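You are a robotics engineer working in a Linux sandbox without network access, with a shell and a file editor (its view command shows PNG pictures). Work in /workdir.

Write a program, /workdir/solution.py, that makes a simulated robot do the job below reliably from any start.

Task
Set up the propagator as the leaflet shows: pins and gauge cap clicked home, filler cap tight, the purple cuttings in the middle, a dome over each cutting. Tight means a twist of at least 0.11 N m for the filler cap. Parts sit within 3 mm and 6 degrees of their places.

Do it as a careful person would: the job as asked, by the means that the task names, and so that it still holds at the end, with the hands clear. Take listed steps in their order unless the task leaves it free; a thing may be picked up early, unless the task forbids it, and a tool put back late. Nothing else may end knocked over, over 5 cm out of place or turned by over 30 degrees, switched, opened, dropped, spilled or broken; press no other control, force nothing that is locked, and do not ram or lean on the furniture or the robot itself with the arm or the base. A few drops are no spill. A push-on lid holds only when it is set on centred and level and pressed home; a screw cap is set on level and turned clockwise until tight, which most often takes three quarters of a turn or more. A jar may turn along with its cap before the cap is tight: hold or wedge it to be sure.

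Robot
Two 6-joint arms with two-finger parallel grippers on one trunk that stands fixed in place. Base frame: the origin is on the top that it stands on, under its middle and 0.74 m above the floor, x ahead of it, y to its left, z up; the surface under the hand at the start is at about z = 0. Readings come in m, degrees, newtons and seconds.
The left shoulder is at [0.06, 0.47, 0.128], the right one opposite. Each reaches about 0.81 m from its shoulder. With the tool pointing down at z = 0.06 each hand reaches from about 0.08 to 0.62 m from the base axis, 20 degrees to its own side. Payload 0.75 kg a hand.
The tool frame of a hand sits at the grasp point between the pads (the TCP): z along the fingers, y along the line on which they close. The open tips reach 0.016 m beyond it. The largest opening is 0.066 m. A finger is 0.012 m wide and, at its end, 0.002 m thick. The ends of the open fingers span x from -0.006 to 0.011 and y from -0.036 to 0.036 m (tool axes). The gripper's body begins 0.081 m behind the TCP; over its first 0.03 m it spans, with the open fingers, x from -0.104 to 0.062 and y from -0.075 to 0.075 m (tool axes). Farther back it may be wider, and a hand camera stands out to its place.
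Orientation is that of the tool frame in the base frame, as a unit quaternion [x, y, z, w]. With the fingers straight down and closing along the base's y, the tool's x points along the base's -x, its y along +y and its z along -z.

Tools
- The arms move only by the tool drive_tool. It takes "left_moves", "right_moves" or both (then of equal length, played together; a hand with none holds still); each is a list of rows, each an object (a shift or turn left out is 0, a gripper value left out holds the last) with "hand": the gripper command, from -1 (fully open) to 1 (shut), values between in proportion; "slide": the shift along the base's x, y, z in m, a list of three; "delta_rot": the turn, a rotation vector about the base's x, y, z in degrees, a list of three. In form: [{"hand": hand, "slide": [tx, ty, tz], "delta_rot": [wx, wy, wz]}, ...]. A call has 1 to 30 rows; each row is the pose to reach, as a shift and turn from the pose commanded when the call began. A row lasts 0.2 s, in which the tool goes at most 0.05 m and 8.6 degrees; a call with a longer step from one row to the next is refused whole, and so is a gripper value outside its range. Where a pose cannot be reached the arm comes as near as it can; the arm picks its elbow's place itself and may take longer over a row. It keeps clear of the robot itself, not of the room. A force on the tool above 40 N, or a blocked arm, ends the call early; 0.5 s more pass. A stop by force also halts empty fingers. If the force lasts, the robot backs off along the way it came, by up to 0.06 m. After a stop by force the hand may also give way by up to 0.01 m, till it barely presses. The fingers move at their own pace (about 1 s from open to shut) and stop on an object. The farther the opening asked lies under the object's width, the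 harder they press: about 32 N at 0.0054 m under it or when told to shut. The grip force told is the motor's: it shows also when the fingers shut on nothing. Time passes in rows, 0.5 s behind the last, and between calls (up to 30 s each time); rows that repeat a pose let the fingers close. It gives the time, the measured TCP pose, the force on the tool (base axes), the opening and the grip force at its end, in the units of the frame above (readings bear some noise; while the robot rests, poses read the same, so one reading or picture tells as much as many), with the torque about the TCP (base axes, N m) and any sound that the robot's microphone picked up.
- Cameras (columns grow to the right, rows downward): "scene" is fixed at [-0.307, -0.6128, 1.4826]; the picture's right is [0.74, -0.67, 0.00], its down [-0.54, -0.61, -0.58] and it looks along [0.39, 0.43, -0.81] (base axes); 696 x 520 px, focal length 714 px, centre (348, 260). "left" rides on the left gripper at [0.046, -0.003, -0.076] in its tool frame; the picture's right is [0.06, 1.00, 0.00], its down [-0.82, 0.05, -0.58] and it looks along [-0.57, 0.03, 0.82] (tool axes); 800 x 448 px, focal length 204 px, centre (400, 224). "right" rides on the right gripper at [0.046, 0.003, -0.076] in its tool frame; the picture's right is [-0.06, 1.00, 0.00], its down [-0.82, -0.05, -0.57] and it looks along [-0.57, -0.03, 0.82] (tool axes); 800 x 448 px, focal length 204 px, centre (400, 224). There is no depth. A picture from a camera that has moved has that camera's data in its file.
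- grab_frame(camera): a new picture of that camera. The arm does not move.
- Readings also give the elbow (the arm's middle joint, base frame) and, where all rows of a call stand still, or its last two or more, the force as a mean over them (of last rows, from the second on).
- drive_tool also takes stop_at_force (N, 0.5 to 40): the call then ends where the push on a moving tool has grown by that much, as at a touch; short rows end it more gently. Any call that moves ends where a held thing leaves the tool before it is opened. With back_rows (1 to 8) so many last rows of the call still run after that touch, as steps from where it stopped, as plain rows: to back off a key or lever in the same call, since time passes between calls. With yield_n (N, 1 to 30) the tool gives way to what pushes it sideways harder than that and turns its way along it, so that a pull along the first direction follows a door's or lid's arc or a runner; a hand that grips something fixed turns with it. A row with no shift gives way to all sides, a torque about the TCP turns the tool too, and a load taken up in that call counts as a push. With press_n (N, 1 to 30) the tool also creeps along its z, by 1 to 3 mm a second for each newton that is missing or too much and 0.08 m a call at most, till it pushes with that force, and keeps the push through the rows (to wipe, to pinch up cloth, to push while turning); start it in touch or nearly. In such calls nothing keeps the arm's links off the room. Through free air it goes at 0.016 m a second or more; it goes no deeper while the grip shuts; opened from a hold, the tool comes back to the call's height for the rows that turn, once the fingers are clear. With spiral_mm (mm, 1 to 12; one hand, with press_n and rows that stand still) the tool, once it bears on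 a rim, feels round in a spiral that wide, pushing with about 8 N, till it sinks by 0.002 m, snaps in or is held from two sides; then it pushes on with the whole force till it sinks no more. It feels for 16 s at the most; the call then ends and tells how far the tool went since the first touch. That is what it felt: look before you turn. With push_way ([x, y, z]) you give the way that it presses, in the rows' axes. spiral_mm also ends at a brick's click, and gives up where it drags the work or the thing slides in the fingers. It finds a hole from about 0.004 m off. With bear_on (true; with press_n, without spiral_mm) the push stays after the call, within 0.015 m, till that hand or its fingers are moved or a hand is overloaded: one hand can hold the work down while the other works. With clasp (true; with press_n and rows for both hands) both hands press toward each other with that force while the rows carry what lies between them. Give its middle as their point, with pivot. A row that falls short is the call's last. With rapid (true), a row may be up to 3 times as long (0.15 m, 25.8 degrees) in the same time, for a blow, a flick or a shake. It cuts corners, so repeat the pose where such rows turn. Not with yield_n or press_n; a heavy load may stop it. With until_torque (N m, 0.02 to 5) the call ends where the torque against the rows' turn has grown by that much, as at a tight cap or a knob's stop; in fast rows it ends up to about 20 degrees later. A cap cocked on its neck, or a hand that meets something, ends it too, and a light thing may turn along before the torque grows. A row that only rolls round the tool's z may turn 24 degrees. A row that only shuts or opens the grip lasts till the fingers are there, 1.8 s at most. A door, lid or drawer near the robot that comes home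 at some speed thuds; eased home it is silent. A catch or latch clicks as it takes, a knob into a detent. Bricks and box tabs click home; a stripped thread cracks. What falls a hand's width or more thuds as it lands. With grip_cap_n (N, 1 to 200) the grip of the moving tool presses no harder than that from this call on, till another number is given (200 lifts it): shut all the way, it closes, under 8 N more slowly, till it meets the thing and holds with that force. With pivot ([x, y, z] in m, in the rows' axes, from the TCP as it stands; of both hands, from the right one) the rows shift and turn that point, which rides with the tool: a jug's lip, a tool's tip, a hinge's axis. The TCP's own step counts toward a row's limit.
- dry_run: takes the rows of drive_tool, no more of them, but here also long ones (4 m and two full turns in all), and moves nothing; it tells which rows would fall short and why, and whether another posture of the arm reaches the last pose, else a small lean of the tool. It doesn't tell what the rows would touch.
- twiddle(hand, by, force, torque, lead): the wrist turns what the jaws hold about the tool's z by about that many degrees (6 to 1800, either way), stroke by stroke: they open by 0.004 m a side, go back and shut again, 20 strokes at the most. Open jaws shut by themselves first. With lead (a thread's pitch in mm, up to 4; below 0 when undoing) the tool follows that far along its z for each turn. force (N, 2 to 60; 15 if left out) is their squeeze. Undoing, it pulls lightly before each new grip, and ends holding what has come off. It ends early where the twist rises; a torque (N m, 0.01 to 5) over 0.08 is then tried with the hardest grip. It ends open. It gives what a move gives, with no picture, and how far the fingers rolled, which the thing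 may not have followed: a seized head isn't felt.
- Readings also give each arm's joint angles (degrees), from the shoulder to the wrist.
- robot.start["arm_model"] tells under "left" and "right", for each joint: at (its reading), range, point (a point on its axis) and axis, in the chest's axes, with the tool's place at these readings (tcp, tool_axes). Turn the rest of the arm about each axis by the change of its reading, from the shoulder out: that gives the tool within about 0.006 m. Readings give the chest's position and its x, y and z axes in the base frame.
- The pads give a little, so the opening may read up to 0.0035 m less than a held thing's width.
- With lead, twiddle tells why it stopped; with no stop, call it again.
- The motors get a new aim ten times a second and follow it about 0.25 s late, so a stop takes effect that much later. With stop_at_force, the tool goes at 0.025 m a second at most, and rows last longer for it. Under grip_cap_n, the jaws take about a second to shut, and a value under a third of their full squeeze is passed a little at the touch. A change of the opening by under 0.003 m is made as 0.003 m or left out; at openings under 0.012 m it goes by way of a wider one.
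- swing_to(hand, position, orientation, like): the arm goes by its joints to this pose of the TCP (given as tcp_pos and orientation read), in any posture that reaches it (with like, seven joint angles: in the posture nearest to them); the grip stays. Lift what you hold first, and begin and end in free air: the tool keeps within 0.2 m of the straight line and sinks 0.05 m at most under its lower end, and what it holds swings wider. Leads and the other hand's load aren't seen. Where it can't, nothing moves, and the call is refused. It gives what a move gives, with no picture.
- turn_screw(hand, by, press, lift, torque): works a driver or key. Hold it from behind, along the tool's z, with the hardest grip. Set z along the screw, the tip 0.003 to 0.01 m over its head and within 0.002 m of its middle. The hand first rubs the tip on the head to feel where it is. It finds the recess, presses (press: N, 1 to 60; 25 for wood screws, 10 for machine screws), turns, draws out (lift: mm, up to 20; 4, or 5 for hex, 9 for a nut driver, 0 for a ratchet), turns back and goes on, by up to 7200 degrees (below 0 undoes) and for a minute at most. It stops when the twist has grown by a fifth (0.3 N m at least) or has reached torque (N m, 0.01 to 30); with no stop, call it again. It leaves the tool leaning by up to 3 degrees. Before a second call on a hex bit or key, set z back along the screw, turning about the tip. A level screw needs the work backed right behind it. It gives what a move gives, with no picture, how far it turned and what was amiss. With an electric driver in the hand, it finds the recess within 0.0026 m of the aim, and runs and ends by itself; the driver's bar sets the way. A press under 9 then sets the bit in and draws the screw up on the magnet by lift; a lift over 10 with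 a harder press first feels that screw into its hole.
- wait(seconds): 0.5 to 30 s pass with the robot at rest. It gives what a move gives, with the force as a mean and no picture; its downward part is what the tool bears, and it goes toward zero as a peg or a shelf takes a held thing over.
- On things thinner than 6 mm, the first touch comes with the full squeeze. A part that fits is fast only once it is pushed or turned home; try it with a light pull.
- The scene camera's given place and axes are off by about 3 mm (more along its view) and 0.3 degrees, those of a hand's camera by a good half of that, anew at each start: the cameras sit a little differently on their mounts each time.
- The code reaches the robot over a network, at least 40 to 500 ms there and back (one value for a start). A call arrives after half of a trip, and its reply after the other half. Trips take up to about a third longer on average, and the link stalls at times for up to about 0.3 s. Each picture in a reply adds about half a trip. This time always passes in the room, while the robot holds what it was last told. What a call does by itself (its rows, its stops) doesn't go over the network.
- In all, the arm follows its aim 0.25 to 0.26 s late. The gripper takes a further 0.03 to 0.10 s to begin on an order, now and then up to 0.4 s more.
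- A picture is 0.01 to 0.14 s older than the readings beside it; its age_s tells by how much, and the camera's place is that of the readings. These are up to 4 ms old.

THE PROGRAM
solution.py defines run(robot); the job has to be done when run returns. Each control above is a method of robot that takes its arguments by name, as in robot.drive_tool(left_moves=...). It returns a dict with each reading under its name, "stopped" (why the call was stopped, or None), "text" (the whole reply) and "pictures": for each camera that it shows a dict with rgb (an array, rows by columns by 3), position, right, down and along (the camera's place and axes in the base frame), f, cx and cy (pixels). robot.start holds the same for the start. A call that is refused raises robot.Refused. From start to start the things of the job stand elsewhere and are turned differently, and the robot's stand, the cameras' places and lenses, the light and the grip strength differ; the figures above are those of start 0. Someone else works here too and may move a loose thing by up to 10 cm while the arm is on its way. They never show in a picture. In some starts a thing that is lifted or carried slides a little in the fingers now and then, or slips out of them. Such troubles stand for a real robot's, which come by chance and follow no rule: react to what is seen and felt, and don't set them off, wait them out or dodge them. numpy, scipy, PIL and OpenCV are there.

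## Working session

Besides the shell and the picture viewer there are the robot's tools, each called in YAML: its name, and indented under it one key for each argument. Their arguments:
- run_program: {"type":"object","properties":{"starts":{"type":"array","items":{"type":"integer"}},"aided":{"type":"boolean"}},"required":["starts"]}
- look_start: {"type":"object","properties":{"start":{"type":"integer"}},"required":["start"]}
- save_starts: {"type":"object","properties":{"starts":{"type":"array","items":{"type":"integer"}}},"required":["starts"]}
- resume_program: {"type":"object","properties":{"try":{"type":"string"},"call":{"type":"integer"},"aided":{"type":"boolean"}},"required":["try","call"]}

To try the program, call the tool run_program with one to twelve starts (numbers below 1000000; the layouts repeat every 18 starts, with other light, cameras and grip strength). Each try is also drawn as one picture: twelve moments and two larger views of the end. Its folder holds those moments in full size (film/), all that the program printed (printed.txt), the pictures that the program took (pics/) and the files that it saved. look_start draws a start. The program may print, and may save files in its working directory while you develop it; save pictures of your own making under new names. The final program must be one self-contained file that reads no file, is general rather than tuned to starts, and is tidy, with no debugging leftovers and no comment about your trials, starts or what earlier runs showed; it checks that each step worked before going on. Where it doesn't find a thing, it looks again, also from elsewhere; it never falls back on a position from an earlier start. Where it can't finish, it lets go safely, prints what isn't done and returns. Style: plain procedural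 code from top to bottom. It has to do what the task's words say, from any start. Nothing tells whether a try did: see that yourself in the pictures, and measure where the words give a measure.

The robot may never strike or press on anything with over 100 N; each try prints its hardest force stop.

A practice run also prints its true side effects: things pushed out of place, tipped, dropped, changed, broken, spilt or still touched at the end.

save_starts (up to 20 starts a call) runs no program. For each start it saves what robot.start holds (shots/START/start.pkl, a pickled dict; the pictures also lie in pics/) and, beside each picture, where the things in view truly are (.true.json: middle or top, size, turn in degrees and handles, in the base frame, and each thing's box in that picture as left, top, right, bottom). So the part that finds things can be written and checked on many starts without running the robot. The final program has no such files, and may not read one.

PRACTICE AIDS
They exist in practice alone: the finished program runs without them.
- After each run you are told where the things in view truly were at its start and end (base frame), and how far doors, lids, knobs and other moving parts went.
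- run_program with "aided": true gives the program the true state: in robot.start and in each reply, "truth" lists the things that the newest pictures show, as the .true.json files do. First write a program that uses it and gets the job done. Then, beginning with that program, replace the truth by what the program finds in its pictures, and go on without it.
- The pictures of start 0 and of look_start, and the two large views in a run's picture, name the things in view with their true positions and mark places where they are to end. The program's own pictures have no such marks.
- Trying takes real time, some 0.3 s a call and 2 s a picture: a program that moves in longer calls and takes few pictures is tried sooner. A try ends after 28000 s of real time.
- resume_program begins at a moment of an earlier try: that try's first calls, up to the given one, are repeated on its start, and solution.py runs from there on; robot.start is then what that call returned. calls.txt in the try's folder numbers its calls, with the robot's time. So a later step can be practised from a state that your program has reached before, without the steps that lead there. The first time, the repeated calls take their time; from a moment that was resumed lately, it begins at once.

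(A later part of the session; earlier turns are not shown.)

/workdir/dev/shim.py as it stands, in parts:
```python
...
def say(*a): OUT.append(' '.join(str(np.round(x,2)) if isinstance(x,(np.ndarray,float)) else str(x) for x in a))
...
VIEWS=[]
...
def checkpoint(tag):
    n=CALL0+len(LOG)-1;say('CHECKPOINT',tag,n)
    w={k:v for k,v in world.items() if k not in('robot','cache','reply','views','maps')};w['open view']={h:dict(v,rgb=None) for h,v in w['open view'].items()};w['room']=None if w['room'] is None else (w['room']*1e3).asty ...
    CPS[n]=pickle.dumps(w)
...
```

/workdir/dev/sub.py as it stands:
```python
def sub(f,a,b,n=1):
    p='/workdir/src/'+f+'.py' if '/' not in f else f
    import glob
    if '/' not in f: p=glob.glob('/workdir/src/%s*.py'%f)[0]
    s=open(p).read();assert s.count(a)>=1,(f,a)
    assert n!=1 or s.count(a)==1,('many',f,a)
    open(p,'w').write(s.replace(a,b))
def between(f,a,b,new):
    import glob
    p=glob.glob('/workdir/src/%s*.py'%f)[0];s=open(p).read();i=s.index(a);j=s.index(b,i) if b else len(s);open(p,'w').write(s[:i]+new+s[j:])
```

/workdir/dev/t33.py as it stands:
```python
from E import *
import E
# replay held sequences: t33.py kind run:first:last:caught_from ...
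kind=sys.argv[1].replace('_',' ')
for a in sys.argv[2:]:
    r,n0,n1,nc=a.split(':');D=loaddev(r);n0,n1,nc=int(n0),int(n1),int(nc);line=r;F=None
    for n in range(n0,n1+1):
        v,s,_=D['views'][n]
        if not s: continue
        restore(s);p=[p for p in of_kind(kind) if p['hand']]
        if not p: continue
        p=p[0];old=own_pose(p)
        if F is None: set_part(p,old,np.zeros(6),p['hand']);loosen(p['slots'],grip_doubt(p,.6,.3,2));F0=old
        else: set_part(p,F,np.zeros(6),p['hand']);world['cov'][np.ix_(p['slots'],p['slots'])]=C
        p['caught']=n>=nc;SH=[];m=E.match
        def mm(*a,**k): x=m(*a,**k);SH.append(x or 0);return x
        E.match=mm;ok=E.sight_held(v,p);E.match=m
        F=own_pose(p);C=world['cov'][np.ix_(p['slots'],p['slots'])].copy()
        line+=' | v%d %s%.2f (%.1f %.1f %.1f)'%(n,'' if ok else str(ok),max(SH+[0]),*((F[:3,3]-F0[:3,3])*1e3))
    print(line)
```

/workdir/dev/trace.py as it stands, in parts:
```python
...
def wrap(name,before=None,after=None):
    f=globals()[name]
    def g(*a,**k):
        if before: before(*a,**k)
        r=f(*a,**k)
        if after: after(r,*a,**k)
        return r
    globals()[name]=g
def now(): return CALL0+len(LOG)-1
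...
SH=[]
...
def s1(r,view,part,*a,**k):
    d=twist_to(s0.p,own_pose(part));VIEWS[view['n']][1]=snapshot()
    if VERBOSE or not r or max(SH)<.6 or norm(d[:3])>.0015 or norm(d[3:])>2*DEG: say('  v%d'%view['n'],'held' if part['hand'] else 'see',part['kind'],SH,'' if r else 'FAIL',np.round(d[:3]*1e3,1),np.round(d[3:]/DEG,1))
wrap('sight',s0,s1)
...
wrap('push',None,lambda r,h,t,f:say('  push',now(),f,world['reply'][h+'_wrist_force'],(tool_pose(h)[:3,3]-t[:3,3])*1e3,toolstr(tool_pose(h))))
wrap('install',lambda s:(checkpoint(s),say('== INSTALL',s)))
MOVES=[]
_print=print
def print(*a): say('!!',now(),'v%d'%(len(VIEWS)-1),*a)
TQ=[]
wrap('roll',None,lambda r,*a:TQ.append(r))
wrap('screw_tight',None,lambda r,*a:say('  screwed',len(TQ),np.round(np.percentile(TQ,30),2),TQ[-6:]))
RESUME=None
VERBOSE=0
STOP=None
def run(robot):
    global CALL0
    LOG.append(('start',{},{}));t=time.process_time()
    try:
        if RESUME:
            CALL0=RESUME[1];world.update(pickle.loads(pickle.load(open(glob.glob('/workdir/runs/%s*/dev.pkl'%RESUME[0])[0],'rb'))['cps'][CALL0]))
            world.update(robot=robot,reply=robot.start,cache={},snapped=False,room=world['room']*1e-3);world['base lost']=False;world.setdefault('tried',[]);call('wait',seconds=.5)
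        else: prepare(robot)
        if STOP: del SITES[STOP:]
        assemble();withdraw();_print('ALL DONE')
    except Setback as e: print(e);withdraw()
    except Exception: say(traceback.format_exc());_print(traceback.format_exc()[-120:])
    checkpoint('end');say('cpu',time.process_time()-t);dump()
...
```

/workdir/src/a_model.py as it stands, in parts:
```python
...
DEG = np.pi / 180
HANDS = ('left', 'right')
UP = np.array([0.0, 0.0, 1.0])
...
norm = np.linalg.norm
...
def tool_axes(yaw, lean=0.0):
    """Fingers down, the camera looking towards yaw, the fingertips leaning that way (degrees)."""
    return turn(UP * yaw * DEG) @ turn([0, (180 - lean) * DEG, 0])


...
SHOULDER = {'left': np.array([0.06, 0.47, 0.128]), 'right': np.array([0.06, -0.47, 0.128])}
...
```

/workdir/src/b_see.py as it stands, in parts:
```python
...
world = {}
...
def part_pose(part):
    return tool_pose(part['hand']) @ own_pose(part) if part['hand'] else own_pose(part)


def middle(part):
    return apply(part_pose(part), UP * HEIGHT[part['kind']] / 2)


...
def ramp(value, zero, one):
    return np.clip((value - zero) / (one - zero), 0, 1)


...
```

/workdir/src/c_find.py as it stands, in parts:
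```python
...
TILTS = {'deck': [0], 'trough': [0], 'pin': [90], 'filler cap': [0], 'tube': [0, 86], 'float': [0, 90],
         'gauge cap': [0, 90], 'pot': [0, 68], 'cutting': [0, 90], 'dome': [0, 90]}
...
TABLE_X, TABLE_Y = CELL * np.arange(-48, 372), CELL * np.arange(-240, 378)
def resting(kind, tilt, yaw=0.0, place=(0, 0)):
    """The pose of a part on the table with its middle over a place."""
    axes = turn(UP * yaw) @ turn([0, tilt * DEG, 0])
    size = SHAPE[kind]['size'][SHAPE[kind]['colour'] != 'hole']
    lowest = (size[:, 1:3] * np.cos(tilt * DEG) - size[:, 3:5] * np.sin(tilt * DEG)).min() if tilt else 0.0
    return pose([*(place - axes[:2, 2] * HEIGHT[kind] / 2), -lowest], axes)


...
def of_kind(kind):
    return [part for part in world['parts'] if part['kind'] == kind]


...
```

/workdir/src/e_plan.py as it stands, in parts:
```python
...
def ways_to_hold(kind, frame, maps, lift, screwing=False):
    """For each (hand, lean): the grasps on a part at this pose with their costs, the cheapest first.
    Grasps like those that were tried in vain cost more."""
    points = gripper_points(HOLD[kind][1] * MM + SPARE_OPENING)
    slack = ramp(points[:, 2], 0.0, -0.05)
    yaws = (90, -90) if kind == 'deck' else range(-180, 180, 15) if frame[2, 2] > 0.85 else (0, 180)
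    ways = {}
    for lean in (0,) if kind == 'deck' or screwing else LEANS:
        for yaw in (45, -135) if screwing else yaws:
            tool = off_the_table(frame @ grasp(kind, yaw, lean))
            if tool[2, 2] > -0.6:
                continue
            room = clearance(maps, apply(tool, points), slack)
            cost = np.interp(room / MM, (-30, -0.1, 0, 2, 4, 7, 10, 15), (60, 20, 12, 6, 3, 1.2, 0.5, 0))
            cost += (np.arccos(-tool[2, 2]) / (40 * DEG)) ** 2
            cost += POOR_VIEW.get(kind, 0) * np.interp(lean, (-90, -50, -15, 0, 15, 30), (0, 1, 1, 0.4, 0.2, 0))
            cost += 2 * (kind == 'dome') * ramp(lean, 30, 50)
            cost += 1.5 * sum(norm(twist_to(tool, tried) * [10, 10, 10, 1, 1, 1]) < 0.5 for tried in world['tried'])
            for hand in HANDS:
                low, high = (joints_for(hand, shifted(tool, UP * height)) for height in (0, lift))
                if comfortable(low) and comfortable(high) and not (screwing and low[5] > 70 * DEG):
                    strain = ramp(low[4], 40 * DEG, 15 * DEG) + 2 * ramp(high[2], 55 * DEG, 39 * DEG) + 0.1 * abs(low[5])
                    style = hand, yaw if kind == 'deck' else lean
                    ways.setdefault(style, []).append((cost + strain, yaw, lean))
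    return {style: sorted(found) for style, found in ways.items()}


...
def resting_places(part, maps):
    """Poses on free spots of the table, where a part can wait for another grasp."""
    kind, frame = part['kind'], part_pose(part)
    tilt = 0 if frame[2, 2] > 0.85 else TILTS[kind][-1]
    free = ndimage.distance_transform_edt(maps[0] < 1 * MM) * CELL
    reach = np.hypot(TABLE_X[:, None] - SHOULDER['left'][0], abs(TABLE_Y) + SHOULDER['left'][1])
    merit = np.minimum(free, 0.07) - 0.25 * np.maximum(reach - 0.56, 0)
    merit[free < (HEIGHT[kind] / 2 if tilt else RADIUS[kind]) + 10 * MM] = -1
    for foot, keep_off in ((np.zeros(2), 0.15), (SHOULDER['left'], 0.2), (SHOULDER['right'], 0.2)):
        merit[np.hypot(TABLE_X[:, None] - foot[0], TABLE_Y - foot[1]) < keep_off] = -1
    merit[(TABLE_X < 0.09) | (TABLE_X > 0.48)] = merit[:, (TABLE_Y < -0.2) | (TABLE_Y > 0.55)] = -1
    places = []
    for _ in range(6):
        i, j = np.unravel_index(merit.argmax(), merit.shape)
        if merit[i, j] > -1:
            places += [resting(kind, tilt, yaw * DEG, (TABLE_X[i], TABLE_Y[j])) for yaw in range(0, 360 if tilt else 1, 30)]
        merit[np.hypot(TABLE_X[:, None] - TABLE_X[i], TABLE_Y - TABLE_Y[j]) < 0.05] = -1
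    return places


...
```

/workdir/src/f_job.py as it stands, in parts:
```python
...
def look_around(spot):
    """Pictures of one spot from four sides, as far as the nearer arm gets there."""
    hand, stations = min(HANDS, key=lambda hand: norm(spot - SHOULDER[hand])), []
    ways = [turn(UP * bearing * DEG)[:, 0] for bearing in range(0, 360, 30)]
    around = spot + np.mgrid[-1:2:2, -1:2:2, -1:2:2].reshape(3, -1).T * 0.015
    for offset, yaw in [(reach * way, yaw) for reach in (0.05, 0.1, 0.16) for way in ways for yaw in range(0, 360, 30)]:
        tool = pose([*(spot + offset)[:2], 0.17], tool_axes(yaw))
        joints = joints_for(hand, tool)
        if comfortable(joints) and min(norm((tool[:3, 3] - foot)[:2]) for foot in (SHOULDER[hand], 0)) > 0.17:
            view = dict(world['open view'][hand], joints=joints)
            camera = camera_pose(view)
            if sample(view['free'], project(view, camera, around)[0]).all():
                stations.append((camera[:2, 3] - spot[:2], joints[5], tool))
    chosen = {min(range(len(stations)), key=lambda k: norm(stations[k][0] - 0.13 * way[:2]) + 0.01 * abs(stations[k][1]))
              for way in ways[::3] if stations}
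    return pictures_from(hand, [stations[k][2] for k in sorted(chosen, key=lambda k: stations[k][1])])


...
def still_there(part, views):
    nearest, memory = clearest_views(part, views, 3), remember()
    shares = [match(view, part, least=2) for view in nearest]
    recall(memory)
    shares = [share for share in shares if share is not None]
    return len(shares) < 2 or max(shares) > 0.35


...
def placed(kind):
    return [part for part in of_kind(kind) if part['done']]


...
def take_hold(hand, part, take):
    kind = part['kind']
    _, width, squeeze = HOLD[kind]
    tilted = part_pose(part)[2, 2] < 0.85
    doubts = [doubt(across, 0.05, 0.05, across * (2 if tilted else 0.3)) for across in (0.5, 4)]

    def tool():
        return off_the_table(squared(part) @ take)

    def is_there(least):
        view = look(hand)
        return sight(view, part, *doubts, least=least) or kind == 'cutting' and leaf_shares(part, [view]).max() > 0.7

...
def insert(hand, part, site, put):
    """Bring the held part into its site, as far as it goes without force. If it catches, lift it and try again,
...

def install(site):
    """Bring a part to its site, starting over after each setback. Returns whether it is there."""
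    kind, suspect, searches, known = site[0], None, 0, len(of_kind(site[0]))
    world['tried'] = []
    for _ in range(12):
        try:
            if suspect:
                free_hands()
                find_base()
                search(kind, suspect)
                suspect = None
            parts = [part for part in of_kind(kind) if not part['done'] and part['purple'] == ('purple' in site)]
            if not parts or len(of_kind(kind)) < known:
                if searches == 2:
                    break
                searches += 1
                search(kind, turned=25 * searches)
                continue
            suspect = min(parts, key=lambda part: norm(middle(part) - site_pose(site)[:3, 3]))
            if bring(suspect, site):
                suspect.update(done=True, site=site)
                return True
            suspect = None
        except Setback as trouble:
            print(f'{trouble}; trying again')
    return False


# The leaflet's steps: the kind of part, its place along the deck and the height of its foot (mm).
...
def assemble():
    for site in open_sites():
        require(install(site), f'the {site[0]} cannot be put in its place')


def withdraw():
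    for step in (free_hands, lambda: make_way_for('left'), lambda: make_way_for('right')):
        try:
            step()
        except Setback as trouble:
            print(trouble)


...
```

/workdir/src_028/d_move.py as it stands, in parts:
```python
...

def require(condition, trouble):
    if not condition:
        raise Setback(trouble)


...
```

```bash
cd /workdir/dev && export OPENBLAS_NUM_THREADS=1; cat > /tmp/p1.py <<'EOF'
import sys;sys.path.insert(0,'/workdir/dev')
from sub import *
sub('e_',"""            cost += 2 * (kind == 'dome') * ramp(lean, 30, 50)
""","""            cost += 5 * (kind == 'dome' and frame[2, 3] > 0.05) * ramp(abs(lean), 30, 42)
""")
sub('e_',"""    Grasps like those that were tried in vain cost more.""","""    Grasps like those that were tried in vain cost more, and so do those that hide a dome's pot from the camera.""")
sub('e_',"""    kind, frame = part['kind'], part_pose(part)
    tilt = 0 if frame[2, 2] > 0.85 else TILTS[kind][-1]
""","""    kind = part['kind']
    tilt = 0 if part_pose(part)[2, 2] > 0.85 else TILTS[kind][-1]
    stances = [(tilt, yaw * DEG) for yaw in range(0, 360, 30) if tilt] + [(0, 0.0)] * (kind == 'dome' or not tilt)
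""")
sub('e_',"""[resting(kind, tilt, yaw * DEG, (TABLE_X[i], TABLE_Y[j])) for yaw in range(0, 360 if tilt else 1, 30)]""",
"""[resting(kind, *stance, (TABLE_X[i], TABLE_Y[j])) for stance in stances]""")
sub('f_',"""def install(site):
    \"\"\"Bring a part to its site, starting over after each setback. Returns whether it is there.\"\"\"
    kind, suspect, searches, known = site[0], None, 0, len(of_kind(site[0]))
    world['tried'] = []
    for _ in range(12):""","""def install(site, suspect=None):
    \"\"\"Bring a part to its site, starting over after each setback. Returns whether it is there.\"\"\"
    kind, searches, known = site[0], 0, len(of_kind(site[0]))
    world['tried'] = []
    for _ in range(16):""")
sub('f_',"""        except Setback as trouble:
            print(f'{trouble}; trying again')""","""        except MISHAPS as trouble:
            print(f'{trouble}; trying again')""")
sub('f_',"""        require(install(site), f'the {site[0]} cannot be put in its place')
""","""        require(install(site), f'the {site[0]} cannot be put in its place')


def check_domes():
    \"\"\"The domes stand loose and close together, so see that none was disturbed by a later one.\"\"\"
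    views = look_around(middle(placed('deck')[0]) + UP * 0.04)
    for dome in [dome for dome in placed('dome') if not still_there(dome, views)]:
        dome['done'] = False
        require(install(dome['site'], dome), 'a dome has come off its pot')
""")
sub('f_',"""        except Setback as trouble:
            print(trouble)


def run""","""        except MISHAPS as trouble:
            print(trouble)


def run""")
sub('f_',"""        assemble()
    except Setback as trouble:""","""        assemble()
        check_domes()
    except MISHAPS as trouble:""")
sub('d_','''def require(''','''# A picture that shows nothing usable can also make the sums fail.
MISHAPS = (Setback, ValueError, IndexError, cv2.error)


def require(''')
sub('f_',"""    hand, stations = min(HANDS, key=lambda hand: norm(spot - SHOULDER[hand])), []
""","""    hand, stations = min(HANDS, key=lambda hand: norm(spot - SHOULDER[hand])), []
    height = 0.17 + np.clip(spot[2] - 0.06, 0, 0.05)
""")
sub('f_',"[:2], 0.17], tool_axes(yaw))","[:2], height], tool_axes(yaw))")
sub('/workdir/dev/trace.py',"assemble();withdraw()","assemble();STOP or check_domes();withdraw()")
sub('/workdir/dev/trace.py',"lambda s:(checkpoint(s)","lambda s,*a:(checkpoint(s)")
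sub('/workdir/dev/trace.py',"def print(*a): say('!!',now(),'v%d'%(len(VIEWS)-1),*a)","""def print(*a):
    say('!!',now(),'v%d'%(len(VIEWS)-1),*a)
    if sys.exc_info()[0] not in (None,Setback): say(traceback.format_exc())
import sys
wrap('still_there',None,lambda r,p,v:p['done'] and say('  still',p['kind'],r,SH[-3:]))""")
sub('/workdir/dev/trace.py',"max(SH)<.6","max(SH+[0])<.6")
sub('/workdir/dev/trace.py',"'' if r else 'FAIL'","'' if r else 'UNSEEN' if r is None else 'FAIL'")
EOF
python /tmp/p1.py; python t26.py 028_start20 028_start23 027_start8 027_start5 2>&1 | grep -v "^  left\|^  right" | cut -c1-900;  python t33.py dome 028_start26:199:201:999 028_start26:208:210:999 028_start26:221:223:999 028_start26:246:248:999 028_start26:272:282:277 028_start26:183:184:999 028_start23:260:270:266
```

```text
028_start20 54
cutting q0.94(-9 1 0); cutting q0.95(-8 4 0); cutting q0.96(-8 1 -2); cutting q0.96(-8 1 -2); deck q0.84(-4 1 0) yaw 0.5; dome q0.99(-6 2 -0); dome q1.00(-4 3 -0); dome q1.00(-5 3 -0); dome q1.00(-6 4 -0); filler cap q0.99 AT [101 303   8]; float q0.92(-1 2 -0); gauge cap q0.86 AT [319 470  11]; pin q0.99 AT [ 237 -100    8]; pin q1.00 AT [  91 -157    8]; pot q0.93(-3 4 -0); pot q0.94(0 4 0); pot q0.96(-5 -1 0); pot q0.98(-2 3 -0); trough q1.00(-5 2 0) yaw 1.2; tube q0.94(-0 2 0) MISSING []
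028_start23 53
cutting q0.96(6 -4 -2); cutting q0.98(6 -2 -1); cutting q0.98(6 -5 -2); cutting q0.99(6 -6 -2); deck q0.76(3 -2 0) yaw -1.3; dome q0.94(2 -6 -0); dome q1.00(1 -6 -0); dome q1.00(4 -6 -0); dome q1.00(8 -7 -0); filler cap q0.99 AT [331 454   8]; float q0.91(-3 -4 -1); gauge cap q0.80 AT [411 486  11]; pin q0.98 AT [ 105 -170    8]; pin q0.99 AT [121  69   9]; pot q0.87(-1 -6 -0); pot q0.96(-1 -4 -0); pot q0.96(-3 -5 -0); pot q0.99(-4 -4 0); trough q0.99(2 -4 0) yaw -0.6; tube q0.81(-1 0 0) MISSING []
027_start8 53
cutting q0.92(0 2 0); cutting q0.95(-0 2 0); cutting q0.97(-0 2 -2); cutting q0.98(0 2 -2); deck q0.80(1 1 0) yaw 0.2; dome q1.00(-0 2 -0); dome q1.00(0 3 -0); dome q1.00(1 3 -0); dome q1.00(1 3 -0); filler cap q0.94 AT [116 355   8]; float q0.92(2 2 -0); gauge cap q0.65 AT [334 427  26]; pin q0.99 AT [84  1  9]; pin q1.00 AT [ 247 -123    9]; pot q0.87(2 1 -0); pot q0.91(2 3 -0); pot q0.98(2 1 -0); pot q0.98(3 1 0); trough q1.00(1 2 0) yaw 0.6; tube q0.91(2 2 0) MISSING []
027_start5 51
cutting q0.97(6 -4 -2); cutting q0.97(6 -6 -2); cutting q0.98(6 -3 -2); cutting q0.98(6 -7 -2); deck q0.81(3 -2 0) yaw -1.3; dome q0.92(2 -7 -0); dome q1.00(0 -7 -0); dome q1.00(4 -6 -0); dome q1.00(8 -8 -0); filler cap q1.00 AT [331 453   8]; float q0.91(-3 -4 -1); gauge cap q0.84 AT [410 485  12]; pin q0.98 AT [ 104 -171    8]; pin q1.00 AT [121  68   8]; pot q0.86(-2 -7 -0); pot q0.94(-4 -6 -0); pot q0.97(-1 -4 -0); pot q0.97(-4 -5 -0); trough q1.00(2 -5 0) yaw -0.6; tube q0.86(-1 -0 0) MISSING []
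028_start26 | v199 0.78 (-0.2 -0.0 0.0) | v200 0.62 (-0.7 -0.1 0.2) | v201 0.68 (-1.1 -0.0 0.5)
028_start26 | v208 0.85 (1.0 -0.2 -0.1) | v209 0.89 (0.7 -0.0 -0.9) | v210 0.82 (-0.3 0.2 -0.2)
028_start26 | v221 0.70 (-0.0 0.0 0.2) | v222 0.78 (0.6 0.1 0.7) | v223 0.75 (0.5 0.1 0.6)
028_start26 | v246 0.90 (-0.6 -0.0 0.1) | v247 0.59 (-0.5 -0.1 -0.0) | v248 0.61 (-0.7 -0.1 -0.3)
028_start26 | v272 None0.00 (0.0 0.0 0.0) | v273 None0.00 (0.0 0.0 0.0) | v274 None0.00 (0.0 0.0 0.0) | v275 None0.00 (0.0 0.0 0.0) | v276 None0.00 (0.0 0.0 0.0) | v277 None0.00 (0.0 0.0 0.0) | v278 None0.00 (0.0 0.0 0.0) | v279 None0.00 (0.0 0.0 0.0) | v280 None0.00 (0.0 0.0 0.0) | v281 None0.00 (0.0 0.0 0.0) | v282 None0.00 (0.0 0.0 0.0)
028_start26 | v183 0.86 (-0.7 0.0 0.5) | v184 0.92 (-1.1 -0.0 8.0)
028_start23 | v260 0.60 (-0.4 -0.4 0.2) | v261 0.75 (0.1 -0.6 0.4) | v262 0.84 (0.3 -0.7 0.6) | v263 0.69 (0.4 -0.8 0.9) | v264 0.76 (0.0 -0.9 1.0) | v265 0.83 (-3.1 -1.2 1.9) | v266 0.69 (-2.5 -1.2 1.9) | v267 0.82 (-2.2 -1.2 1.7) | v268 0.80 (-2.4 -1.2 1.8) | v269 0.76 (-1.8 -1.2 1.4) | v270 0.83 (-1.3 -1.4 1.4)
```

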